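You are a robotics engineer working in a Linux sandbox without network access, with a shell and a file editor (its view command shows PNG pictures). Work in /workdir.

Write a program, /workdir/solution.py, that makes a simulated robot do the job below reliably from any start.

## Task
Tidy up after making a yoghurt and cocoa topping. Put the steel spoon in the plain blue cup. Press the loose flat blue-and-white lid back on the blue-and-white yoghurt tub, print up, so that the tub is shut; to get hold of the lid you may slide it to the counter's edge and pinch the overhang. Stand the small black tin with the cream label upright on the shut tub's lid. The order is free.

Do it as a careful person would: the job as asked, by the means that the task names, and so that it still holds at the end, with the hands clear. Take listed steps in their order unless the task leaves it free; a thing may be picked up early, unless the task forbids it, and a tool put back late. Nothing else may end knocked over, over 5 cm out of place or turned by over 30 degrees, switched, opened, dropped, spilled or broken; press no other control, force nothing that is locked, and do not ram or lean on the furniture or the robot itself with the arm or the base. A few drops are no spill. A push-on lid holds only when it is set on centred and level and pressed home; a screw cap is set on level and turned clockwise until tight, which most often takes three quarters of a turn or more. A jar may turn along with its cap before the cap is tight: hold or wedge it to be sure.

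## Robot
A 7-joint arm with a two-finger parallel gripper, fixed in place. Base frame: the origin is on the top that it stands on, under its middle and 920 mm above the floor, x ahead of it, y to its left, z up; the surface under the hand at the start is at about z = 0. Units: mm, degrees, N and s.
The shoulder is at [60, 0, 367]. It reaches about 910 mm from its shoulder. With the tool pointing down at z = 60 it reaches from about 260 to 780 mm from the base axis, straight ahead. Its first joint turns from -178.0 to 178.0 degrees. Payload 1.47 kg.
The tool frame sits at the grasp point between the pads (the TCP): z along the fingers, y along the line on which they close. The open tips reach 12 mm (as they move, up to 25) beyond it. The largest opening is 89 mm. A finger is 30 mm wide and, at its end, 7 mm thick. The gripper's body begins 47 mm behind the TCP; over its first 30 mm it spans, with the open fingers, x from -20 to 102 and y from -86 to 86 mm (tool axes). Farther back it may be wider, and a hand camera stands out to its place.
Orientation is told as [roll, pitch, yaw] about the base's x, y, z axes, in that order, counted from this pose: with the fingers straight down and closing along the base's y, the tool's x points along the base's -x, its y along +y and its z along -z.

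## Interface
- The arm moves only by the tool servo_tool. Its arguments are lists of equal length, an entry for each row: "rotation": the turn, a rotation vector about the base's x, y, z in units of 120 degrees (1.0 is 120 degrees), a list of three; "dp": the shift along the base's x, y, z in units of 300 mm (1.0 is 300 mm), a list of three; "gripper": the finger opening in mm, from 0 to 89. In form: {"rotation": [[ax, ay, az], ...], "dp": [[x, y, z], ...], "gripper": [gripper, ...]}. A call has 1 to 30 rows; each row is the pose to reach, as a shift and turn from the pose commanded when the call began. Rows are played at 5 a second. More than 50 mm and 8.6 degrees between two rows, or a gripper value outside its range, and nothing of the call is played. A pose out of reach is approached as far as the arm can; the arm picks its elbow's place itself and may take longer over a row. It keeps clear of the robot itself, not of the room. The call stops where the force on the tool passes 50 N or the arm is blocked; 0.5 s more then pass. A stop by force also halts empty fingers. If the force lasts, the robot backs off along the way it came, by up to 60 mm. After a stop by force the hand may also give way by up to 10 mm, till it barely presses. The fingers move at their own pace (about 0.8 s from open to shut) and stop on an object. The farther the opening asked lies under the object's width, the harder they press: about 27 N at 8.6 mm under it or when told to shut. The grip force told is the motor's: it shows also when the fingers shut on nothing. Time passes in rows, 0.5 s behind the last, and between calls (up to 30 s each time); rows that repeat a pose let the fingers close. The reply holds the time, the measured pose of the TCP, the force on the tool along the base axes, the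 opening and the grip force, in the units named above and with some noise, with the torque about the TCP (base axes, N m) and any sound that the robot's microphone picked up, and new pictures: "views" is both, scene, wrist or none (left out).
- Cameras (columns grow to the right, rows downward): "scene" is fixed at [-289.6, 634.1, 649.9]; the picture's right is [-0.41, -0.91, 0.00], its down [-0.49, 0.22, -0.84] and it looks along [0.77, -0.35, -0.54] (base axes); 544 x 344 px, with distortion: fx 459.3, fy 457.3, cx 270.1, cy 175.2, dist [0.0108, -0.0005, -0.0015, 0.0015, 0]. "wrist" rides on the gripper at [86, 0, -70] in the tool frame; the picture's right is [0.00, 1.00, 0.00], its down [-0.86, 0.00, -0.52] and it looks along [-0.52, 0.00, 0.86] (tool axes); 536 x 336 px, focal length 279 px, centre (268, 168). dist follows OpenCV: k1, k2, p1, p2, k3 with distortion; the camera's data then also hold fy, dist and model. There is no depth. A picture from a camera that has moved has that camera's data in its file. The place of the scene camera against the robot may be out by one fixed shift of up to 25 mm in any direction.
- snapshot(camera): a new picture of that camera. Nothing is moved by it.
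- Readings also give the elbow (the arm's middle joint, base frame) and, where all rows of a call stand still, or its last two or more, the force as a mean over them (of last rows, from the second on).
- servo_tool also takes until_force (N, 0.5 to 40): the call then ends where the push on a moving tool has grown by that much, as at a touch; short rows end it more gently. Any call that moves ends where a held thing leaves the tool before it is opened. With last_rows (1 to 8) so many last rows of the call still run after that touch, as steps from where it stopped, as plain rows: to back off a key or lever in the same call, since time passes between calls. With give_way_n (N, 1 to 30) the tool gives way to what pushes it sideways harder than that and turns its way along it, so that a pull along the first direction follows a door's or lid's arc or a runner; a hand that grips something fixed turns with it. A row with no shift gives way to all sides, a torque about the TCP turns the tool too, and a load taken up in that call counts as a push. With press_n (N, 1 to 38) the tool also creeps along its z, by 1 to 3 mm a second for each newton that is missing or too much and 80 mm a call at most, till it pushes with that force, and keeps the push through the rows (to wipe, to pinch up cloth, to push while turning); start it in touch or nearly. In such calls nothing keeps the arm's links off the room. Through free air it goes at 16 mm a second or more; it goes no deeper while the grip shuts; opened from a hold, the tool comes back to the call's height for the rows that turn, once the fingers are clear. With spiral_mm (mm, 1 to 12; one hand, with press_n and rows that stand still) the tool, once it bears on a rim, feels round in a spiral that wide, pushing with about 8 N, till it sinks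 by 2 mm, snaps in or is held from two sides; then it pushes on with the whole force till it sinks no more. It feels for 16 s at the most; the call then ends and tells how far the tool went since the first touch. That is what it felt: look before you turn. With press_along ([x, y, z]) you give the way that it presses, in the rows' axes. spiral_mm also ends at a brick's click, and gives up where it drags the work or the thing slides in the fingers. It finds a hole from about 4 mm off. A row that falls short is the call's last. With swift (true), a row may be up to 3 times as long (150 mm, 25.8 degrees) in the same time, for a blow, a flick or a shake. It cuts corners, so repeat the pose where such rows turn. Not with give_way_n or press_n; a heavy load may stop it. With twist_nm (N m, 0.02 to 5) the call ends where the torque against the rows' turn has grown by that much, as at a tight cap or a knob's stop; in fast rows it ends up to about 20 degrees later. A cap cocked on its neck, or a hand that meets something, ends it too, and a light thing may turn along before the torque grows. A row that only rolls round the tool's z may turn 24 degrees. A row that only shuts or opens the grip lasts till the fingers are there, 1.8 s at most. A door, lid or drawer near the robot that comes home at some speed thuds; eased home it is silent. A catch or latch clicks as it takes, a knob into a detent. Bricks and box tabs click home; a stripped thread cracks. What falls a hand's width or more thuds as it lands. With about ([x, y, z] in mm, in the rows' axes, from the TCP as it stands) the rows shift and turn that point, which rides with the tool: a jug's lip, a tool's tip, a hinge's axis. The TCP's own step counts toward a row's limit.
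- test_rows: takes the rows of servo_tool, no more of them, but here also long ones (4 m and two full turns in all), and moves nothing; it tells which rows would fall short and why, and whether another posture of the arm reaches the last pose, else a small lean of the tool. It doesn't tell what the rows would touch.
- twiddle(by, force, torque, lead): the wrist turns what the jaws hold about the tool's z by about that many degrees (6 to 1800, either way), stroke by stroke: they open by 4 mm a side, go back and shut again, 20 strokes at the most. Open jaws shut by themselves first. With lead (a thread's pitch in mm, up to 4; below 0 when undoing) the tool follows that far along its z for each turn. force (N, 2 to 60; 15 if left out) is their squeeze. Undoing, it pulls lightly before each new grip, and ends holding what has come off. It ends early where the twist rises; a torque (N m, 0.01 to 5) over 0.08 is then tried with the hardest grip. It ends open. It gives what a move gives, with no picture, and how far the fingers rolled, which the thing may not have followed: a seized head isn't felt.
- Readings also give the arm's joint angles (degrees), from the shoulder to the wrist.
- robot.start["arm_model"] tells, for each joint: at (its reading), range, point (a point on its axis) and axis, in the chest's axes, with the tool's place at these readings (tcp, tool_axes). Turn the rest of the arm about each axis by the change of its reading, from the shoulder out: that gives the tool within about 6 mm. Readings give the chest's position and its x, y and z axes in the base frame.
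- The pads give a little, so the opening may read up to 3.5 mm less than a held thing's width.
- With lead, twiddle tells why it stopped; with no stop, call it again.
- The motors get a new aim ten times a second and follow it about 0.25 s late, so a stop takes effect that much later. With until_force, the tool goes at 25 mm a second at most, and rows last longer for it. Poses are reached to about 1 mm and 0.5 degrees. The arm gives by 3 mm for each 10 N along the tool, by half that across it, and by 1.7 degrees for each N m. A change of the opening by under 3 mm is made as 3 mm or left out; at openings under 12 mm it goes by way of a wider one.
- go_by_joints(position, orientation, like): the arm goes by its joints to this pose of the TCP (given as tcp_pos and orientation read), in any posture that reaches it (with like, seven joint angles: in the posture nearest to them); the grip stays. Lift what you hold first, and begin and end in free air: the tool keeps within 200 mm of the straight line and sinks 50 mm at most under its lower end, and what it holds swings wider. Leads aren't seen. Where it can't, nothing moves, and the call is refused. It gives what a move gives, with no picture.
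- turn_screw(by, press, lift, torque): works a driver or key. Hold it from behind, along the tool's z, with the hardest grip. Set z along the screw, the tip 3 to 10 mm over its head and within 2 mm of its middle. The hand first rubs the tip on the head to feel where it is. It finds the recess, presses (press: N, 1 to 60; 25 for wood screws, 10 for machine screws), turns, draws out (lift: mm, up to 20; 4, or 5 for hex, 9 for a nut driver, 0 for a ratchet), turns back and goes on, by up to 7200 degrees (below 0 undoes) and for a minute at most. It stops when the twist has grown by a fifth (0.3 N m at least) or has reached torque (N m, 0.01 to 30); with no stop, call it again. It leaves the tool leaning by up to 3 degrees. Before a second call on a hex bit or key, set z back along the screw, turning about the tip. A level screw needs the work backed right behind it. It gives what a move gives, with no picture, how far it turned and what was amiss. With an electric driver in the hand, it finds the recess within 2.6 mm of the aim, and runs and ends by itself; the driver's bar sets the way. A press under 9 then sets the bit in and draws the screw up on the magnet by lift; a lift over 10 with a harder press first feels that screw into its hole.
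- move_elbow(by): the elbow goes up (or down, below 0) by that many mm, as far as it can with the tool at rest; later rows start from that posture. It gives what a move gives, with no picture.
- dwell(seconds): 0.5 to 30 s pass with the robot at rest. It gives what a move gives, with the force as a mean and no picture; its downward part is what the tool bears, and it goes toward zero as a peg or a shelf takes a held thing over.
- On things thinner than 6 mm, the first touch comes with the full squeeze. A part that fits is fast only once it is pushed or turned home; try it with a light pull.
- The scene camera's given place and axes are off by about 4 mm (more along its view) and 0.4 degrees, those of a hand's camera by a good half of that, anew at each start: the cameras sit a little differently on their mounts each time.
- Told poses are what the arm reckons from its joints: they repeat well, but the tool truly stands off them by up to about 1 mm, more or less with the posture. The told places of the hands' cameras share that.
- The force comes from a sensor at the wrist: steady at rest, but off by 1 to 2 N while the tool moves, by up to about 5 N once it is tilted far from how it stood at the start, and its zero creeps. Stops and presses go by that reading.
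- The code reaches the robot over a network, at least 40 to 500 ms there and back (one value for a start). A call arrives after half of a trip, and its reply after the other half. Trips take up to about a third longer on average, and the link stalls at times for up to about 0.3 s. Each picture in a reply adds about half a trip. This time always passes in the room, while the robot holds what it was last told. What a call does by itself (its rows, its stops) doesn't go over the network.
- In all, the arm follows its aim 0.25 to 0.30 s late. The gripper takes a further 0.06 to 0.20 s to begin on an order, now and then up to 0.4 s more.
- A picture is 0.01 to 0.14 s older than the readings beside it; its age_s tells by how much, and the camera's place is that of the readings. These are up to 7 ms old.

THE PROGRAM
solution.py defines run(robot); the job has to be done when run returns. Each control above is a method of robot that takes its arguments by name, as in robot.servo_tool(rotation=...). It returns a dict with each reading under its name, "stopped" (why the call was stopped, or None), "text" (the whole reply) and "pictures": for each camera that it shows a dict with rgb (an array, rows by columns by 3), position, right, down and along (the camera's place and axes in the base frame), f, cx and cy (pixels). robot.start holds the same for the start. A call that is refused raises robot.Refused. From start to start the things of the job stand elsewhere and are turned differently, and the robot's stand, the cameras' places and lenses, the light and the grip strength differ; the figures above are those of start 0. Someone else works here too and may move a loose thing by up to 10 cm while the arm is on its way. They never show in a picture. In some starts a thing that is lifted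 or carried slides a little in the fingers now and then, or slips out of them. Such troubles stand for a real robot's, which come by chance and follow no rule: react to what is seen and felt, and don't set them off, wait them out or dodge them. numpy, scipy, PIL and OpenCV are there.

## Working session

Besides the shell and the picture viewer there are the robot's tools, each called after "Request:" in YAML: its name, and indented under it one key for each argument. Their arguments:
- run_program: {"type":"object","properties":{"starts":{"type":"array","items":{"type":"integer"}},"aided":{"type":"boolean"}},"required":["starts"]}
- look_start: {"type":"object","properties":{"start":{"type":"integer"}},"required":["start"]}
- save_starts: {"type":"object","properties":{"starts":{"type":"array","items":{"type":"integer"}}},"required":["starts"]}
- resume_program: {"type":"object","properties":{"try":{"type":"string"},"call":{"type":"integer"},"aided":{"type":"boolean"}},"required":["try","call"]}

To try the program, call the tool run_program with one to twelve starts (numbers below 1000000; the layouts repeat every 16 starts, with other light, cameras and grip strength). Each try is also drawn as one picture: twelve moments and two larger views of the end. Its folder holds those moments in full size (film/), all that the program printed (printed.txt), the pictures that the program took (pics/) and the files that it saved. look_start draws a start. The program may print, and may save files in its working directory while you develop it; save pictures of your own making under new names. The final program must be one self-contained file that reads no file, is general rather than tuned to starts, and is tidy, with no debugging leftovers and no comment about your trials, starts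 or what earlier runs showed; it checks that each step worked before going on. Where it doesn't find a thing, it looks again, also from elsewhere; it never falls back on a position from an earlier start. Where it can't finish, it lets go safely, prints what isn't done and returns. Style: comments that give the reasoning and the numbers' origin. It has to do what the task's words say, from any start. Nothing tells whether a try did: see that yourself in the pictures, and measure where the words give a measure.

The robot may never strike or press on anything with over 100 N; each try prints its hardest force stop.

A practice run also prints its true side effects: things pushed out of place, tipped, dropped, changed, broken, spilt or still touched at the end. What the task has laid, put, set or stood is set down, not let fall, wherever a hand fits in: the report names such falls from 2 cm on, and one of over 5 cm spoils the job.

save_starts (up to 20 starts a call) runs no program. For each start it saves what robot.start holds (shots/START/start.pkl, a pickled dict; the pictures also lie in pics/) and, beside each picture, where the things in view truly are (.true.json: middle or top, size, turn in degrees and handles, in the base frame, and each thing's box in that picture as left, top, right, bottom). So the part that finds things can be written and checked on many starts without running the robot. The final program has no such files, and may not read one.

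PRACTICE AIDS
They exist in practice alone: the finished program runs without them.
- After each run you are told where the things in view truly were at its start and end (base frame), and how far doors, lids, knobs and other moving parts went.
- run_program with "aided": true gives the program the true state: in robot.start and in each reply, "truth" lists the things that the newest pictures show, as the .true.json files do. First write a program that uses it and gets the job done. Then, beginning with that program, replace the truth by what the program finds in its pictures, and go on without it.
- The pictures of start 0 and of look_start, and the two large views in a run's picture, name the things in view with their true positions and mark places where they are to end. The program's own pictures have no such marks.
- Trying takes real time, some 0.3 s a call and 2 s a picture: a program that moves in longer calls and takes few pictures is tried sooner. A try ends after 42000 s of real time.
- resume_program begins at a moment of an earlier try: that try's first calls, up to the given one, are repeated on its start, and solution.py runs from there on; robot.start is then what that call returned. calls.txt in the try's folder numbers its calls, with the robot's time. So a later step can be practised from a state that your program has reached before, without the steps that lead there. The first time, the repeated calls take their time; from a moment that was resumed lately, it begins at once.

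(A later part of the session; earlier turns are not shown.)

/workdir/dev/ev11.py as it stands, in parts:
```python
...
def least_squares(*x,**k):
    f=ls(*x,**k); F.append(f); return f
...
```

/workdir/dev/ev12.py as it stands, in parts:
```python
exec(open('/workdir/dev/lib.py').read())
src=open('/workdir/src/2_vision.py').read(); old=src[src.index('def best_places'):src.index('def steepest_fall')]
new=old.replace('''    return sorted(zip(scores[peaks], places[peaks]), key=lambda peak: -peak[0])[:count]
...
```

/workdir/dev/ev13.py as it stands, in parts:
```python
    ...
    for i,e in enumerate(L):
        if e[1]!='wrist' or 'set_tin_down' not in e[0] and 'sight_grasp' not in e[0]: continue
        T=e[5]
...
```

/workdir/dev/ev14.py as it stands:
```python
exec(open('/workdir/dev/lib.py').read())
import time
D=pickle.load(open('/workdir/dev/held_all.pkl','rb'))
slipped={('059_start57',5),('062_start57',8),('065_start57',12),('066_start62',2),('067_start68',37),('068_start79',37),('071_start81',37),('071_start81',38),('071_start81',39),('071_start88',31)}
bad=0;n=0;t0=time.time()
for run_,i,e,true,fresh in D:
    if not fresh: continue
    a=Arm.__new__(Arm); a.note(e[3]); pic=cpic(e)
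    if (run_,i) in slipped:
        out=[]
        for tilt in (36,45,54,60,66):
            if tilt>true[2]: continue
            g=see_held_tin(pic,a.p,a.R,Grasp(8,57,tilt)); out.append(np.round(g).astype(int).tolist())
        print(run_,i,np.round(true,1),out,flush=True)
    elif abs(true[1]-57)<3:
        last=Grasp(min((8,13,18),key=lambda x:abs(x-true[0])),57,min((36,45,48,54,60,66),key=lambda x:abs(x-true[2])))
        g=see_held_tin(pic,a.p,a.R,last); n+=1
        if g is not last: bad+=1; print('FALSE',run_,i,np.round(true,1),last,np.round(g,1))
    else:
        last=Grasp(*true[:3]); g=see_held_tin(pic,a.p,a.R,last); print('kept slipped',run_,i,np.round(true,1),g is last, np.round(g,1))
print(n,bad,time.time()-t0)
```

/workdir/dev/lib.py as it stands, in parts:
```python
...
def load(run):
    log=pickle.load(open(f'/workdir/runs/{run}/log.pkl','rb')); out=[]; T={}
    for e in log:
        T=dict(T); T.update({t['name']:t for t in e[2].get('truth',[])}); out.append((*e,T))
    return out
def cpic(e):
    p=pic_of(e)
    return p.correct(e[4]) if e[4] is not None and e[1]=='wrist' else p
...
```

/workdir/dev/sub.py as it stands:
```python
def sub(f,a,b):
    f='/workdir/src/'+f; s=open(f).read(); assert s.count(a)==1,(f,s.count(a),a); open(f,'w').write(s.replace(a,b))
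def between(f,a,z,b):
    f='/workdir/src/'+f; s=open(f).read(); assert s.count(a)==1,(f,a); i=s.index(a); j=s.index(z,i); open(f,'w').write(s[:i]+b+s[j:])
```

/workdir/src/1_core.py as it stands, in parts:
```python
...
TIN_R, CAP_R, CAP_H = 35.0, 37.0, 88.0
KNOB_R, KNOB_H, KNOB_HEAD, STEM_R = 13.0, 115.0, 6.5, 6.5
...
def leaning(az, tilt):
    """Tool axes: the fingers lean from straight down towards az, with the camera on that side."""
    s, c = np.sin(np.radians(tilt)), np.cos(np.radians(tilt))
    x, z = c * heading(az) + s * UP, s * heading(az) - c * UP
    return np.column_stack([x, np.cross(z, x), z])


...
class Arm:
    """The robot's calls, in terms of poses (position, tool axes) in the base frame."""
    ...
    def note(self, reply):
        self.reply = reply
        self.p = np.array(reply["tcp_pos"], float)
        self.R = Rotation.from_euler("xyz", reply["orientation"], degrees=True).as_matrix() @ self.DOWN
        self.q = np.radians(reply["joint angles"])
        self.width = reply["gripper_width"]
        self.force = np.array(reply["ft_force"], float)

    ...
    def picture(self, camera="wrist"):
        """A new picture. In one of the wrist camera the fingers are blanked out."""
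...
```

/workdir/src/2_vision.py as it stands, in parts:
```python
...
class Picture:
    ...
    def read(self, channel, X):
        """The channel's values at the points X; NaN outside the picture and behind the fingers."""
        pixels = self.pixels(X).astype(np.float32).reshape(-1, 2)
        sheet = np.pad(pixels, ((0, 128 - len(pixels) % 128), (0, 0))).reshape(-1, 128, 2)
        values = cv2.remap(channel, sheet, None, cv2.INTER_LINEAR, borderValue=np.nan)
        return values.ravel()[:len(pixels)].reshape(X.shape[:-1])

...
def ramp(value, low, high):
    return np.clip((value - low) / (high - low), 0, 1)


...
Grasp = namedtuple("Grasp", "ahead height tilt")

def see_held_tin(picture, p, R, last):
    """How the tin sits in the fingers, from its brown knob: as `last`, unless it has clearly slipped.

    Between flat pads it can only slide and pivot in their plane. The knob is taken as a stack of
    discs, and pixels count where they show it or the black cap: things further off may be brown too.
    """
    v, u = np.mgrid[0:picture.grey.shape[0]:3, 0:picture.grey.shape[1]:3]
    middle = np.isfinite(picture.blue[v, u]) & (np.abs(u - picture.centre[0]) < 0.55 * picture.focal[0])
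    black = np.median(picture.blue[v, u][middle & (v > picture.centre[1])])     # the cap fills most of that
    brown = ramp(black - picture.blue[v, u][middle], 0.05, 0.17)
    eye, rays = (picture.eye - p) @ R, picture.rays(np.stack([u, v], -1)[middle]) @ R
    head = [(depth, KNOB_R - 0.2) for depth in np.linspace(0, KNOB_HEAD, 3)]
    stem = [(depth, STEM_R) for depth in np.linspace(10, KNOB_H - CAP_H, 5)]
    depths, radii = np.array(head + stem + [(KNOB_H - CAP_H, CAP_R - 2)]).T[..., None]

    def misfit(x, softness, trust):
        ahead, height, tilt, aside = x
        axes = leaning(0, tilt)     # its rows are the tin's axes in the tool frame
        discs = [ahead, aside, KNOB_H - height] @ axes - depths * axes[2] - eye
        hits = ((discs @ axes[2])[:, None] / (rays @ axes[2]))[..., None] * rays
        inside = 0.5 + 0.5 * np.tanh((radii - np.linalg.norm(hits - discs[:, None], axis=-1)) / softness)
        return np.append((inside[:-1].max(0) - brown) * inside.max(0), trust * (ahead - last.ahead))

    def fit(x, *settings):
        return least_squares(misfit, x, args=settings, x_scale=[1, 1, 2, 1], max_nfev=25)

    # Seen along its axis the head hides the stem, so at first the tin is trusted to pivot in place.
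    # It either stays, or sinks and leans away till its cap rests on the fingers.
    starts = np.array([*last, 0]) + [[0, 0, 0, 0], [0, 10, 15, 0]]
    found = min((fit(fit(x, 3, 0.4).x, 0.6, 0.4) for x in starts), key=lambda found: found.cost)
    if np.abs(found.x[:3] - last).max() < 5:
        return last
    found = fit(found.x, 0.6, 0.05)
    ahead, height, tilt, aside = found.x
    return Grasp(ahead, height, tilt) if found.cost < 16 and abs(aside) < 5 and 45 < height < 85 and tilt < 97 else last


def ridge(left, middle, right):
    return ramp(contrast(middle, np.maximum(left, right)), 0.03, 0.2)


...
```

View /tmp/a.png

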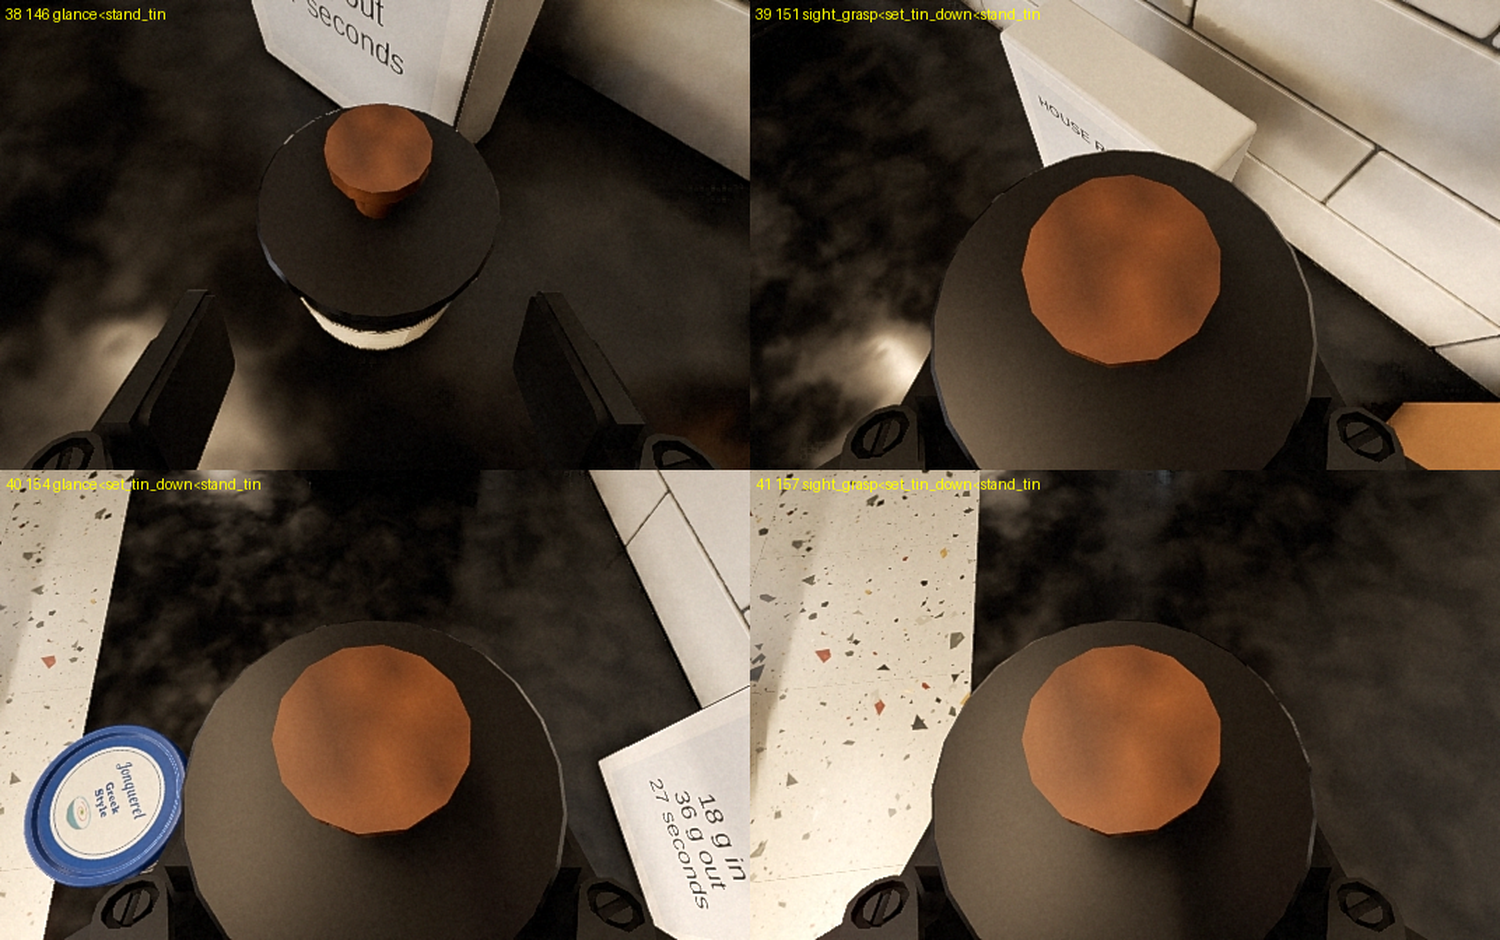

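```bash
cd /workdir && cp -r src dev/src_bak3 && python - <<'EOF'
exec(open('dev/sub.py').read())
f='src/2_vision.py'
sub(f,'''    def misfit(x, softness, trust):
        ahead, height, tilt, aside = x
        axes = leaning(0, tilt)     # its rows are the tin's axes in the tool frame
        discs = [ahead, aside, KNOB_H - height] @ axes - depths * axes[2] - eye
        hits = ((discs @ axes[2])[:, None] / (rays @ axes[2]))[..., None] * rays
        inside = 0.5 + 0.5 * np.tanh((radii - np.linalg.norm(hits - discs[:, None], axis=-1)) / softness)
        return np.append((inside[:-1].max(0) - brown) * inside.max(0), trust * (ahead - last.ahead))
''','''    def top(ahead, height, tilt, aside=0.0):
        return [ahead, aside, KNOB_H - height] @ leaning(0, tilt)

    def misfit(x, softness, trust):
        axis = leaning(0, x[2])[2]      # the tin's, in the tool frame
        discs = top(*x) - depths * axis - eye
        hits = ((discs @ axis)[:, None] / (rays @ axis))[..., None] * rays
        inside = 0.5 + 0.5 * np.tanh((radii - np.linalg.norm(hits - discs[:, None], axis=-1)) / softness)
        return np.append((inside[:-1].max(0) - brown) * inside.max(0), trust * (x[0] - last.ahead))
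''')
sub(f,'''    starts = np.array([*last, 0]) + [[0, 0, 0, 0], [0, 10, 15, 0]]
    found = min((fit(fit(x, 3, 0.4).x, 0.6, 0.4) for x in starts), key=lambda found: found.cost)
    if np.abs(found.x[:3] - last).max() < 5:
        return last
''','''    slips = [[last.ahead, height, tilt, 0] for height in (64, 70, 76) for tilt in range(40, 96, 5)]
    starts = [*last, 0], min(slips, key=lambda x: np.sum(misfit(x, 2, 0) ** 2))
    found = min((fit(fit(x, 3, 0.4).x, 0.6, 0.4) for x in starts), key=lambda found: found.cost)
    if np.linalg.norm(top(*found.x[:3]) - top(*last)) < 5:
        return last
''')
EOF
python dev/ev14.py
```

```text
059_start57 5 [ 4.4 70.1 87.5 -0.3] [[8, 57, 36], [7, 76, 92], [7, 76, 92], [7, 76, 92], [7, 76, 92]]
kept slipped 059_start57 6 [ 4.4 70.6 87.1 -0.6] True [ 4.4 70.6 87.1]
kept slipped 059_start57 7 [ 4.7 70.5 87.2 -1.1] True [ 4.7 70.5 87.2]
kept slipped 062_start57 0 [ 8.7 73.6 68.9 -4. ] True [ 8.7 73.6 68.9]
kept slipped 062_start57 1 [ 8.9 73.4 68.3 -3.2] True [ 8.9 73.4 68.3]
kept slipped 062_start57 2 [ 8.4 74.1 68.4 -4.7] True [ 8.4 74.1 68.4]
062_start57 8 [ 5.9 71.5 78.3 -3.5] [[8, 57, 36], [4, 69, 76], [4, 69, 76], [4, 69, 76], [4, 69, 76]]
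kept slipped 063_start62 0 [-1.2 81.1 70.2  3.8] True [-1.2 81.1 70.2]
kept slipped 063_start62 1 [-1.5 81.2 69.6  2.6] True [-1.5 81.2 69.6]
kept slipped 063_start62 2 [-1.7 81.  70.7  1.8] True [-1.7 81.  70.7]
kept slipped 063_start62 8 [-25.2 112.4  61.5   0.9] True [-25.2 112.4  61.5]
065_start57 12 [ 3.6 71.9 88.3 -1.1] [[8, 57, 36], [1, 68, 88], [1, 68, 88], [1, 68, 88], [1, 68, 88]]
kept slipped 065_start57 13 [ 3.6 70.9 87.5 -0.2] True [ 3.6 70.9 87.5]
kept slipped 065_start57 14 [ 3.  70.6 88.7 -2. ] True [ 3.  70.6 88.7]
066_start62 2 [ 5.5 64.  60.7  0. ] [[7, 62, 59], [7, 62, 59], [7, 62, 59], [7, 62, 59]]
kept slipped 066_start62 3 [ 5.2 64.3 60.  -0.1] True [ 5.2 64.3 60. ]
kept slipped 066_start62 4 [ 6.1 64.8 60.2 -0.8] True [ 6.1 64.8 60.2]
067_start68 37 [ 3.2 70.3 85.  -1.1] [[8, 57, 36], [7, 75, 87], [7, 75, 87], [6, 73, 86], [6, 73, 86]]
kept slipped 067_start68 38 [ 3.1 70.5 85.2  0.2] True [ 3.1 70.5 85.2]
kept slipped 067_start68 39 [ 3.4 70.8 84.8 -0.1] True [ 3.4 70.8 84.8]
kept slipped 068_start74 36 [ 9.7 60.2 53.4  0.2] True [ 9.7 60.2 53.4]
068_start79 37 [ 3.  70.3 86.8  0.9] [[3, 71, 87], [3, 71, 87], [3, 71, 87], [3, 71, 87], [3, 71, 87]]
kept slipped 068_start79 38 [ 3.7 69.7 86.7  0.2] True [ 3.7 69.7 86.7]
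kept slipped 068_start79 39 [ 3.  69.3 86.5 -0.1] True [ 3.  69.3 86.5]
FALSE 069_start72 40 [ 9.4 57.2 54.2 -0.8] Grasp(ahead=8, height=57, tilt=54) [-0.8 55.3 64.9]
071_start81 37 [11.1 70.7 67.4  0.1] [[8, 57, 36], [10, 69, 68], [10, 69, 68], [10, 69, 68], [10, 69, 68]]
071_start81 38 [11.6 70.8 68.2 -0.3] [[8, 57, 36], [11, 69, 66], [11, 69, 66], [11, 69, 66], [11, 69, 66]]
071_start81 39 [11.  71.2 67.2  0.7] [[8, 57, 36], [10, 69, 67], [10, 69, 67], [10, 69, 67], [10, 69, 67]]
071_start88 31 [ 8.6 70.6 80.8  0.8] [[9, 70, 81], [9, 70, 81], [9, 70, 81], [9, 70, 81], [9, 70, 81]]
kept slipped 071_start88 32 [ 8.6 70.6 80.4  0.7] True [ 8.6 70.6 80.4]
kept slipped 071_start88 33 [ 8.9 71.1 80.4  1.2] True [ 8.9 71.1 80.4]
86 1 273.7872848510742Traceback (most recent call last):
  File "<stdin>", line 3, in <module>
  File "<string>", line 2, in sub
FileNotFoundError: [Errno 2] No such file or directory: '/workdir/src/src/2_vision.py'
```

```bash
cd /workdir && python - <<'EOF'
exec(open('dev/sub.py').read())
f='2_vision.py'
sub(f,'''    def misfit(x, softness, trust):
        ahead, height, tilt, aside = x
        axes = leaning(0, tilt)     # its rows are the tin's axes in the tool frame
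        discs = [ahead, aside, KNOB_H - height] @ axes - depths * axes[2] - eye
        hits = ((discs @ axes[2])[:, None] / (rays @ axes[2]))[..., None] * rays
        inside = 0.5 + 0.5 * np.tanh((radii - np.linalg.norm(hits - discs[:, None], axis=-1)) / softness)
        return np.append((inside[:-1].max(0) - brown) * inside.max(0), trust * (ahead - last.ahead))
''','''    def top(ahead, height, tilt, aside=0.0):
        return [ahead, aside, KNOB_H - height] @ leaning(0, tilt)

    def misfit(x, softness, trust):
        axis = leaning(0, x[2])[2]      # the tin's, in the tool frame
        discs = top(*x) - depths * axis - eye
        hits = ((discs @ axis)[:, None] / (rays @ axis))[..., None] * rays
        inside = 0.5 + 0.5 * np.tanh((radii - np.linalg.norm(hits - discs[:, None], axis=-1)) / softness)
        return np.append((inside[:-1].max(0) - brown) * inside.max(0), trust * (x[0] - last.ahead))
''')
sub(f,'''    starts = np.array([*last, 0]) + [[0, 0, 0, 0], [0, 10, 15, 0]]
    found = min((fit(fit(x, 3, 0.4).x, 0.6, 0.4) for x in starts), key=lambda found: found.cost)
    if np.abs(found.x[:3] - last).max() < 5:
        return last
''','''    slips = [[last.ahead, height, tilt, 0] for height in (64, 70, 76) for tilt in range(40, 96, 5)]
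    starts = [*last, 0], min(slips, key=lambda x: np.sum(misfit(x, 2, 0) ** 2))
    found = min((fit(fit(x, 3, 0.4).x, 0.6, 0.4) for x in starts), key=lambda found: found.cost)
    if np.linalg.norm(top(*found.x[:3]) - top(*last)) < 5:
        return last
''')
EOF
python dev/ev14.py | grep -v "kept slipped.*True"
```

```text
059_start57 5 [ 4.4 70.1 87.5 -0.3] [[8, 57, 36], [7, 76, 92], [7, 76, 92], [7, 76, 92], [7, 76, 92]]
062_start57 8 [ 5.9 71.5 78.3 -3.5] [[8, 57, 36], [4, 69, 76], [4, 69, 76], [4, 69, 76], [4, 69, 76]]
065_start57 12 [ 3.6 71.9 88.3 -1.1] [[8, 57, 36], [1, 68, 88], [1, 68, 88], [1, 68, 88], [1, 68, 88]]
066_start62 2 [ 5.5 64.  60.7  0. ] [[7, 62, 59], [7, 62, 59], [7, 62, 59], [7, 62, 59]]
067_start68 37 [ 3.2 70.3 85.  -1.1] [[8, 57, 36], [7, 75, 87], [7, 75, 87], [6, 73, 86], [6, 74, 86]]
068_start79 37 [ 3.  70.3 86.8  0.9] [[3, 71, 87], [3, 71, 87], [3, 71, 87], [3, 71, 87], [3, 71, 87]]
071_start81 37 [11.1 70.7 67.4  0.1] [[8, 57, 36], [10, 69, 68], [10, 69, 68], [10, 69, 68], [10, 69, 68]]
071_start81 38 [11.6 70.8 68.2 -0.3] [[8, 57, 36], [11, 69, 66], [11, 69, 66], [11, 69, 66], [11, 69, 66]]
071_start81 39 [11.  71.2 67.2  0.7] [[8, 57, 36], [10, 69, 67], [10, 69, 67], [10, 69, 67], [10, 69, 67]]
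071_start88 31 [ 8.6 70.6 80.8  0.8] [[9, 70, 81], [9, 70, 81], [9, 70, 81], [9, 70, 81], [9, 70, 81]]
86 0 280.5571963787079
```

```bash
cd /workdir && cat > /tmp/t.py <<'EOF'
exec(open('/workdir/dev/lib.py').read())
src=open('/workdir/src/2_vision.py').read(); s=src[src.index('def see_held_tin'):src.index('def ridge')]
s=s.replace("    found = min((fit(fit(x, 3","    for x in starts: f=fit(fit(x,3,0.4).x,0.6,0.4); print('   ',np.round(x),f.x.round(1),round(f.cost,1))\n    found = min((fit(fit(x, 3")
exec(s)
D=pickle.load(open('/workdir/dev/held_all.pkl','rb'))
for run_,i,e,true,fresh in D:
    if (run_,i) in {('059_start57',5),('071_start81',37),('071_start81',44),('071_start88',31),('069_start72',40)}:
        a=Arm.__new__(Arm); a.note(e[3]); print(run_,i,np.round(true,1)); print(see_held_tin(cpic(e),a.p,a.R,Grasp(8,57,36)))
EOF
python /tmp/t.py
```

```text
059_start57 5 [ 4.4 70.1 87.5 -0.3]
    [ 8 57 36  0] [   8.  3185.1   47.8  -12.2] 0.0
    [ 8 76 90  0] [ 7.1 76.  92.1  0.2] 7.1
Grasp(ahead=8, height=57, tilt=36)
069_start72 40 [ 9.4 57.2 54.2 -0.8]
    [ 8 57 36  0] [ 13.4 108.6 100.8   0.2] 59.6
    [ 8 64 60  0] [ 8.6 56.3 55.1  0.1] 10.4
Grasp(ahead=np.float64(10.537880941638372), height=np.float64(56.81064452242678), tilt=np.float64(53.05437072111997))
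071_start81 37 [11.1 70.7 67.4  0.1]
    [ 8 57 36  0] [   8.  3388.5   50.5   11.1] 0.0
    [ 8 70 75  0] [ 9.8 68.8 68.3  0.6] 4.4
Grasp(ahead=8, height=57, tilt=36)
071_start81 44 [ 8.7 56.2 36.   0.4]
    [ 8 57 36  0] [ 7.8 57.5 36.7  0.2] 90.4
    [ 8 64 40  0] [ 7.8 57.5 36.7  0.2] 90.4
Grasp(ahead=8, height=57, tilt=36)
071_start88 31 [ 8.6 70.6 80.8  0.8]
    [ 8 57 36  0] [ -5.1 102.5 -35.   -0.3] 57.2
    [ 8 70 85  0] [ 8.9 69.9 80.8 -0.2] 7.1
Grasp(ahead=np.float64(9.163176488095559), height=np.float64(70.06029483201884), tilt=np.float64(80.65125168421925))
```

```bash
cd /workdir && python - <<'EOF'
exec(open('dev/sub.py').read())
f='2_vision.py'
sub(f,'''        return least_squares(misfit, x, args=settings, x_scale=[1, 1, 2, 1], max_nfev=25)

    # Seen''','''        return least_squares(misfit, x, args=settings, x_scale=[1, 1, 2, 1], bounds=(least, most), max_nfev=25)

    # Seen''')
sub(f,'''    depths, radii = np.array(head + stem + [(KNOB_H - CAP_H, CAP_R - 2)]).T[..., None]
''','''    depths, radii = np.array(head + stem + [(KNOB_H - CAP_H, CAP_R - 2)]).T[..., None]
    least, most = [-15, 45, 25, -6], [30, 85, 97, 6]    # ahead, height, tilt and aside that the fingers allow
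''')
sub(f,'''    ahead, height, tilt, aside = found.x
    return Grasp(ahead, height, tilt) if found.cost < 16 and abs(aside) < 5 and 45 < height < 85 and tilt < 97 else last
''','''    return Grasp(*found.x[:3]) if found.cost < 16 and not found.active_mask.any() else last
''')
EOF
cat > /tmp/t.py <<'EOF'
exec(open('/workdir/dev/lib.py').read())
src=open('/workdir/src/2_vision.py').read(); s=src[src.index('def see_held_tin'):src.index('def ridge')]
s=s.replace("    if np.linalg.norm(top(","    im=np.full(u.shape,.3); im[middle]=brown; r=np.zeros(u.shape); r[middle]=np.abs(misfit(found.x,.6,0)[:-1]); IM.append(np.hstack([im[:,35:-35],r[:,35:-35]])); print('   ',found.x.round(1),round(found.cost,1),black.round(2))\n    if np.linalg.norm(top(")
exec(s); IM=[]
D=pickle.load(open('/workdir/dev/held_all.pkl','rb'))
for run_,i,e,true,fresh in D:
    if fresh and true[2]<50 and 'sight_grasp' in e[0] and len(IM)<24:
        a=Arm.__new__(Arm); a.note(e[3]); print(run_,i,np.round(true,1),end=''); see_held_tin(cpic(e),a.p,a.R,Grasp(8,57,min((36,45,48),key=lambda x:abs(x-true[2]))))
while len(IM)%4: IM.append(IM[0]*0)
Image.fromarray((255*np.vstack([np.hstack(IM[i:i+4]) for i in range(0,len(IM),4)])).astype(np.uint8)).save('/tmp/a.png')
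EOF
python /tmp/t.py
```

```text
067_start65 39 [ 8.9 57.3 35.9  0.4]    [ 8.5 85.  25.  -6. ] 134.0 -0.16
067_start65 41 [ 9.  58.2 36.3  0.9]    [ 7.9 85.  25.  -6. ] 160.6 -0.1
067_start66 37 [ 9.3 57.7 36.1  0.1]    [ 8.5 56.1 36.4  0.3] 8.3 -0.1
067_start66 39 [10.6 57.5 36.  -0.2]    [ 8.9 56.5 37.2 -0.3] 14.6 -0.1
068_start77 37 [ 7.5 57.  36.8  0.5]    [11.7 80.3 25.  -6. ] 92.1 -0.15
068_start77 39 [ 8.3 57.1 36.7 -1.2]    [ 8.5 72.  31.1 -6. ] 70.2 -0.13
071_start104 56 [13.1 57.7 48.7 -0.4]    [10.1 56.5 51.1  0.2] 15.2 -0.2
071_start104 58 [13.7 58.8 48.2  0.3]    [-2.5 80.8 77.8 -4.4] 57.3 -0.2
071_start81 44 [ 8.7 56.2 36.   0.4]    [ 7.8 57.5 36.7  0.2] 90.4 -0.09
071_start81 46 [ 7.9 57.1 36.3 -0.6]    [ 6.7 81.  25.  -5.5] 87.7 -0.07
```

View /tmp/a.png

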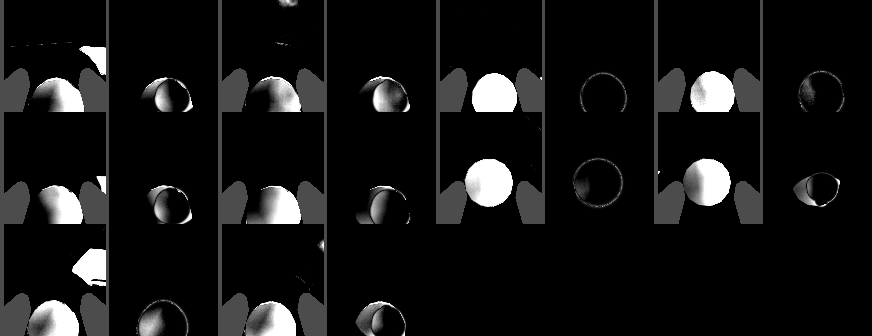

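```bash
cd /workdir && cat > /tmp/t.py <<'EOF'
exec(open('/workdir/dev/lib.py').read())
D=pickle.load(open('/workdir/dev/held_all.pkl','rb'))
rows=[]; IM=[]
for run_,i,e,true,fresh in D:
    if not fresh or true[1]>85: continue
    a=Arm.__new__(Arm); a.note(e[3]); pic=cpic(e); p,R=a.p,a.R
    v, u = np.mgrid[0:pic.grey.shape[0]:3, 0:pic.grey.shape[1]:3]
    middle = np.isfinite(pic.blue[v, u]) & (np.abs(u - pic.centre[0]) < 0.55 * pic.focal[0])
    eye, rays = (pic.eye - p) @ R, pic.rays(np.stack([u, v], -1)[middle]) @ R
    ahead,height,tilt,aside=true; axes=leaning(0,tilt)
    def dist(depth):
        d=[ahead,aside,KNOB_H-height]@axes-depth*axes[2]-eye; h=((d@axes[2])/(rays@axes[2]))[:,None]*rays; return np.linalg.norm(h-d,axis=1)
    knob=dist(0)<KNOB_R-3; cap=(dist(27)<CAP_R-5)&(dist(0)>KNOB_R+3)&(dist(6.5)>KNOB_R+3)&(dist(17)>10)&(dist(27)>10)
    b=pic.blue[v,u][middle]; g=pic.grey[v,u][middle]; low=pic.blue[v,u][middle&(v>pic.centre[1])]
    if cap.sum()<10 or knob.sum()<10: continue
    rows.append([tilt,*np.percentile(b[knob],[50,90,98]),*np.percentile(b[cap],[2,10,50]),*np.percentile(low,[50,75,85]),np.percentile(g[knob],10),np.percentile(g[cap],90)])
    if rows[-1][4]-rows[-1][3]<0.06: print(run_,i,np.round(rows[-1],2))
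r=np.array(rows)
for k,n in ((7,50),(8,75),(9,85)):
    print(n,'knob50',np.percentile(r[:,k]-r[:,1],[0,5,50]).round(2),'knob90',np.percentile(r[:,k]-r[:,2],[0,5,50]).round(2),'cap10',np.percentile(r[:,k]-r[:,5],[50,95,100]).round(2),'cap2',np.percentile(r[:,k]-r[:,4],[50,95,100]).round(2))
EOF
python /tmp/t.py; grep -n "self.blue" src/2_vision.py
```

```text
062_start57 0 [68.93 -0.39 -0.35 -0.12 -0.34 -0.16 -0.14 -0.14 -0.12 -0.11  0.29  0.16]
062_start57 2 [68.43 -0.43 -0.38 -0.15 -0.41 -0.15 -0.14 -0.13 -0.11 -0.11  0.29  0.16]
063_start62 0 [70.24 -0.41 -0.34 -0.14 -0.39 -0.19 -0.17 -0.16 -0.15 -0.14  0.23  0.2 ]
063_start62 1 [69.58 -0.45 -0.43 -0.19 -0.42 -0.19 -0.17 -0.17 -0.15 -0.14  0.46  0.3 ]
067_start65 39 [35.9  -0.26 -0.19 -0.18 -0.16 -0.16 -0.13 -0.16 -0.11 -0.11  0.3   0.2 ]
067_start65 40 [36.2  -0.25 -0.19 -0.19 -0.17 -0.16 -0.13 -0.16 -0.12 -0.11  0.32  0.2 ]
067_start65 41 [36.3  -0.18 -0.12 -0.11 -0.11 -0.1  -0.07 -0.1  -0.06 -0.05  0.4   0.24]
067_start70 47 [60.   -0.24 -0.2  -0.2  -0.14 -0.11 -0.09 -0.1  -0.08 -0.08  0.46  0.48]
067_start70 48 [59.9  -0.25 -0.2  -0.19 -0.17 -0.14 -0.11 -0.13 -0.1  -0.09  0.53  0.59]
068_start77 37 [36.77 -0.28 -0.18 -0.17 -0.15 -0.14 -0.09 -0.15 -0.08 -0.07  0.4   0.32]
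068_start77 39 [36.73 -0.28 -0.2  -0.18 -0.13 -0.12 -0.07 -0.13 -0.07 -0.05  0.41  0.6 ]
50 knob50 [0.08 0.14 0.28] knob90 [0.01 0.08 0.24] cap10 [0.02 0.03 0.04] cap2 [0.03 0.07 0.27]
75 knob50 [0.12 0.18 0.3 ] knob90 [0.06 0.12 0.26] cap10 [0.04 0.05 0.06] cap2 [0.05 0.09 0.29]
85 knob50 [0.13 0.19 0.31] knob90 [0.07 0.12 0.27] cap10 [0.05 0.07 0.11] cap2 [0.06 0.12 0.3 ]
19:        self.grey, self.blue = rgb.mean(2), (blue - red) / (blue + red + 0.15)
```

```bash
cd /workdir && python - <<'EOF'
exec(open('dev/sub.py').read())
f='2_vision.py'
sub(f,'''    black = np.median(picture.blue[v, u][middle & (v > picture.centre[1])])     # the cap fills most of that
    brown = ramp(black - picture.blue[v, u][middle], 0.05, 0.17)
''','''    black = np.percentile(picture.blue[v, u][middle & (v > picture.centre[1])], 75)    # the cap fills half of that
    brown = ramp(black - picture.blue[v, u][middle], 0.05, 0.14)
''')
EOF
cat > dev/ev15.py <<'EOF'
exec(open('/workdir/dev/lib.py').read())
src=open('/workdir/src/2_vision.py').read(); s=src[src.index('def see_held_tin'):src.index('def ridge')]
s=s.replace("    if np.linalg.norm(top(","    INFO[:]=[found.cost,np.linalg.norm(top(*found.x[:3])-top(*last)),*found.x]\n    if np.linalg.norm(top(")
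exec(s); INFO=[]
D=pickle.load(open('/workdir/dev/held_all.pkl','rb')); C=[]
for run_,i,e,true,fresh in D[int(sys.argv[1])::2]:
    if not fresh or true[1]>85: continue
    a=Arm.__new__(Arm); a.note(e[3]); pic=cpic(e)
    if true[1]>62:
        g=see_held_tin(pic,a.p,a.R,Grasp(8,57,36 if i%2 else 54)); print('slip',run_,i,np.round(true,1),np.round(g,1),'cost %.1f'%INFO[0],flush=True)
    else:
        last=Grasp(min((8,13,18),key=lambda x:abs(x-true[0])),57,min((36,45,48,54,60,66),key=lambda x:abs(x-true[2])))
        g=see_held_tin(pic,a.p,a.R,last); C.append(INFO[:2])
        if g is not last or INFO[1]>4 or INFO[0]>25: print('FALSE' if g is not last else 'near',run_,i,np.round(true,1),np.round(INFO,1),flush=True)
print(np.percentile(C,[50,90,100],axis=0).round(1).T)
EOF
export OMP_NUM_THREADS=1; python dev/ev15.py 0 > /tmp/e0 & python dev/ev15.py 1 > /tmp/e1; wait; cat /tmp/e0 /tmp/e1
```

```text
slip 059_start57 5 [ 4.4 70.1 87.5 -0.3] [ 2.2 70.4 88.9] cost 9.3
slip 059_start57 7 [ 4.7 70.5 87.2 -1.1] [-0.1 68.6 88.4] cost 13.7
slip 062_start57 1 [ 8.9 73.4 68.3 -3.2] [ 6.9 69.8 66.4] cost 7.1
slip 062_start57 8 [ 5.9 71.5 78.3 -3.5] [ 3.  68.6 76.4] cost 8.7
slip 063_start62 1 [-1.5 81.2 69.6  2.6] [ 6.6 79.  54.5] cost 7.5
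slip 065_start57 13 [ 3.6 70.9 87.5 -0.2] [ 0.  68.6 89.2] cost 15.9
slip 066_start62 3 [ 5.2 64.3 60.  -0.1] [ 3.4 61.7 62. ] cost 10.2
near 067_start65 39 [ 8.9 57.3 35.9  0.4] [73.9  2.   7.  58.8 37.3 -0.9]
near 067_start65 41 [ 9.  58.2 36.3  0.9] [121.1  20.2   7.   77.3  33.8  -6. ]
slip 067_start68 38 [ 3.1 70.5 85.2  0.2] [ 0.9 67.4 83.3] cost 13.0
slip 068_start79 38 [ 3.7 69.7 86.7  0.2] [ 1.5 68.5 86. ] cost 8.6
slip 071_start81 38 [11.6 70.8 68.2 -0.3] [10.6 68.5 66.8] cost 6.0
slip 071_start88 32 [ 8.6 70.6 80.4  0.7] [ 7.2 67.2 79.1] cost 13.6
[[  9.7  13.7 121.1]
 [  1.6   2.9  20.2]]
slip 059_start57 6 [ 4.4 70.6 87.1 -0.6] [-0.8 66.6 87.2] cost 13.3
slip 062_start57 0 [ 8.7 73.6 68.9 -4. ] [ 5.9 71.8 68.9] cost 7.2
slip 062_start57 2 [ 8.4 74.1 68.4 -4.7] [ 7.  69.9 66.4] cost 7.4
slip 063_start62 0 [-1.2 81.1 70.2  3.8] [-2.3 78.4 70.9] cost 12.8
slip 063_start62 2 [-1.7 81.  70.7  1.8] [ 5.9 79.  55.6] cost 8.1
slip 065_start57 12 [ 3.6 71.9 88.3 -1.1] [-0.1 67.4 87.4] cost 12.3
slip 065_start57 14 [ 3.  70.6 88.7 -2. ] [ 3.2 72.6 90.4] cost 15.2
slip 066_start62 2 [ 5.5 64.  60.7  0. ] [ 6.3 62.  59.3] cost 9.7
slip 066_start62 4 [ 6.1 64.8 60.2 -0.8] [ 4.7 61.7 61.2] cost 9.4
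near 067_start65 40 [ 9.3 58.4 36.2  1.2] [101.3   2.9   7.9  59.5  37.4  -0.6]
slip 067_start68 37 [ 3.2 70.3 85.  -1.1] [ 8.7 78.5 90.7] cost 13.0
slip 067_start68 39 [ 3.4 70.8 84.8 -0.1] [ 6.3 76.4 89. ] cost 13.9
near 067_start70 48 [ 6.7 57.5 59.9  1.3] [30.6  2.1  1.4 58.4 67.2 -2.1]
near 068_start77 37 [ 7.5 57.  36.8  0.5] [46.9  2.6  8.4 58.8 37.3 -1.3]
slip 068_start79 37 [ 3.  70.3 86.8  0.9] [ 3.1 70.1 87. ] cost 10.1
slip 068_start79 39 [ 3.  69.3 86.5 -0.1] [ 0.2 67.6 87.1] cost 11.1
slip 071_start81 37 [11.1 70.7 67.4  0.1] [ 9.6 68.3 68.2] cost 5.3
slip 071_start81 39 [11.  71.2 67.2  0.7] [ 9.7 68.3 67.7] cost 5.7
slip 071_start88 31 [ 8.6 70.6 80.8  0.8] [ 8.8 69.6 80.3] cost 7.9
slip 071_start88 33 [ 8.9 71.1 80.4  1.2] [ 7.  67.1 79.8] cost 7.9
[[  9.7  16.  101.3]
 [  1.8   3.    3.2]]
```

```bash
cd /workdir && sed -i 's/if found.cost < 16 and not found.active_mask.any()/if found.cost < 30 and not found.active_mask.any()/' src/2_vision.py && grep -n "stow_spoon\|stand_tin\|seen\|plans\|foresee" runs/071_start104/trace.txt | sed -n '/press_lid\|foresee/,$p' | cut -c1-170 | grep -v "move<\|grip<" | head -110
```

```text
202:    foresee [] 38.8 [0, 0, 260] [-81.  55.  90. 260.]
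203:    foresee ['tin'] 38.8 [0, 0, 260] [-81.  55.  90. 260.]
204:    foresee [] 56.1 [7.0, 13.0, 57.0, 48.0, 245.0] [ 19.  48.  -1. 245.]
205:    foresee ['cup', 'spoon'] 82.7 [-13.0, 18.0, 57.0, 48.0, 245.0] [-11.  48.  -1. 245.]
206:158 jump<view<find<tin_on_tub<stand_tin t 371.0 [853.9, -11.0, 311.1] F [-0.2, -0.2, 0.0] w 0.0 q [ 2 44 -4 74  5 24 -3]   
208:160 view<find<tin_on_tub<stand_tin PIC 52 
209:    seen tin [918.7 -10.3 115. ] 1.00 err [-0.3  0.7]
210:161 jump<view<find<stand_tin t 377.4 [779.0, 294.9, 315.4] F [-0.1, -0.1, 0.0] w 88.8 q [22 43  1 69 -1 37  1]   
211:162 view<find<stand_tin PIC 53 
212:    seen lid [811.7 307.7 113. ] 1.00 err [-0.3  0.7]
213:    plans the tin [(55.3, [7.0, 13.0, 57.0, 48.0, 245.0]), (55.7, [7.0, 13.0, 57.0, 54.0, 245.0]), (55.9, [-3.0, 13.0, 57.0, 48.0, 245.0]), (56.2, [7.0, 13.0, 57.0, 4
214:163 jump<stand_tin t 385.6 [806.9, -25.3, 310.0] F [1.1, -0.5, 0.2] w 88.8 q [-19  35  20  97   0   3 -14]   
216:165 can_follow<stand_tin every row is in reach
218:167 glance<stand_tin PIC 54 
219:    seen tin [919.  -10.4 115. ] 1.00 err [0.  0.6]
221:169 glance<stand_tin PIC 55 
222:    seen tin [919.  -10.1 115. ] 1.00 err [-0.   0.9]
223:170 feel<creep<stand_tin t 396.9 [906.3, -12.6, 56.7] F [-0.1, -0.8, -0.1] w 84.0 q [ -6  92  16  35  -3   7 -18]   
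227:174 sight_grasp<set_tin_down<stand_tin PIC 56  [cocoa tin [899 -13 230] tilt 1 yaw 107.0] [cocoa tin lid [900 -13 288] tilt 1 yaw 107.0]
229:175 can_follow<carry<set_tin_down<stand_tin every row is in reach
231:177 glance<set_tin_down<stand_tin PIC 57  [cocoa tin [859 154 230] tilt 1 yaw 118.0] [cocoa tin lid [858 154 288] tilt 1 yaw 118.0]
232:    seen lid [811.4 307.7 113. ] 1.00 err [-0.6  0.7]
234:179 feel<set_tin_down<stand_tin t 415.6 [799.1, 304.4, 170.8] F [0.6, -0.2, 0.4] w 69.1 q [28 58 -7 80  1 -5  6] stopped in row 28: the force on the tool changed by a
235:180 sight_grasp<set_tin_down<stand_tin PIC 58 
237:    seen tin [811.7 307.7 228. ] 1.00 err [-0.3 -1.3]
239:182 feel<release<set_tin_down<stand_tin t 419.4 [799.7, 303.7, 169.9] F [0.3, -0.3, 0.3] w 75.1 q [28 58 -7 79  1 -4  6]   
243:186 jump<view<find<tin_on_tub<stand_tin t 426.2 [777.1, 293.4, 372.9] F [0.3, -0.3, 0.1] w 88.8 q [23 41  0 63  0 45  0]   
244:187 view<find<tin_on_tub<stand_tin PIC 59 
245:    seen tin [811.  309.4 228. ] 0.91 err [0.  0.4]
246:188 jump<view<find<spoon_in_cup<stow_spoon t 431.6 [669.6, 35.7, 315.3] F [0.4, -0.1, 0.1] w 88.8 q [  7  10  -4 119   2  20  -2]   
247:189 view<find<spoon_in_cup<stow_spoon PIC 60 
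248:    seen spoon [510.3 155.9   6. ] 0.58 err [-5.3 -2. ]
249:    seen cup [708.3  38.7  85. ] 0.81 err [-0.7  0.7]
250:190 jump<view<find<stow_spoon t 437.1 [503.0, 118.8, 315.4] F [0.4, -0.3, 0.0] w 88.8 q [  1  -6   2 130  38  54 -99]   
251:191 view<find<stow_spoon PIC 61 
252:    seen spoon [516.  156.7   6. ] 0.67 err [ 0.3 -1.2]
253:    plans the spoon [(36.5, [0, 0, 260]), (38.0, [0, 0, 330]), (40.9, [0, 120, 260]), (42.3, [0, 120, 330])] [  7.   3.  -0. 125.   0.  52.  95.] cam [ 1.29  0.93  2.
254:192 jump<stow_spoon t 445.9 [519.1, 63.2, 309.4] F [0.1, 0.0, 0.1] w 88.8 q [ -1   0   9 120   0  60  96]   
256:194 can_follow<stow_spoon every row is in reach
258:196 glance<stow_spoon PIC 62 
259:    seen spoon [515.9 155.7   6. ] 0.46 err [ 0.3 -2.2]
261:198 glance<stow_spoon PIC 63 
262:    seen spoon [516.2 156.    6. ] 0.73 err [ 0.5 -1.9]
263:199 feel<stow_spoon t 458.2 [519.4, 52.7, 25.2] F [-0.2, -0.2, 1.0] w 29.5 q [  2  35   4 128  -6  18  99] stopped in row 23: the force on the tool changed by as much
268:204 can_follow<carry<stow_spoon every row is in reach
270:206 glance<stow_spoon PIC 64 
271:    seen cup [707.8  39.1  85. ] 1.00 err [-1.2  1.1]
273:208 feel<stow_spoon t 475.5 [727.3, 5.7, 147.4] F [0.2, -0.5, 0.3] w 4.0 q [ 13  48   2  89 -75  56 127]    [cupping spoon [724  11 105] tilt 55 yaw 120.0]
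274:209 feel<stow_spoon t 479.8 [726.6, 4.2, 115.5] F [0.1, -0.2, 0.9] w 4.0 q [ 13  52   1  88 -76  55 130] stopped in row 17: the force on the tool changed by as much  
278:213 jump<view<find<spoon_in_cup<stow_spoon t 486.8 [687.6, 70.4, 315.3] F [0.1, -0.5, 0.2] w 30.0 q [ 17  25  -2  92 -34  58  89]   
280:215 view<find<spoon_in_cup<stow_spoon PIC 65 
281:    seen cup [708.   39.2  85. ] 0.86 err [-1.   1.2]
282:    seen cup [708.   39.2  85. ] 0.86 err [-1.   1.2]
285:    seen cup [708.   39.2  85. ] 0.88 err [-1.   1.2]
286:    seen cup [708.   39.2  85. ] 0.88 err [-1.   1.2]
289:    seen tin [811.2 309.4 228. ] 0.92 err [0.2 0.4]
```

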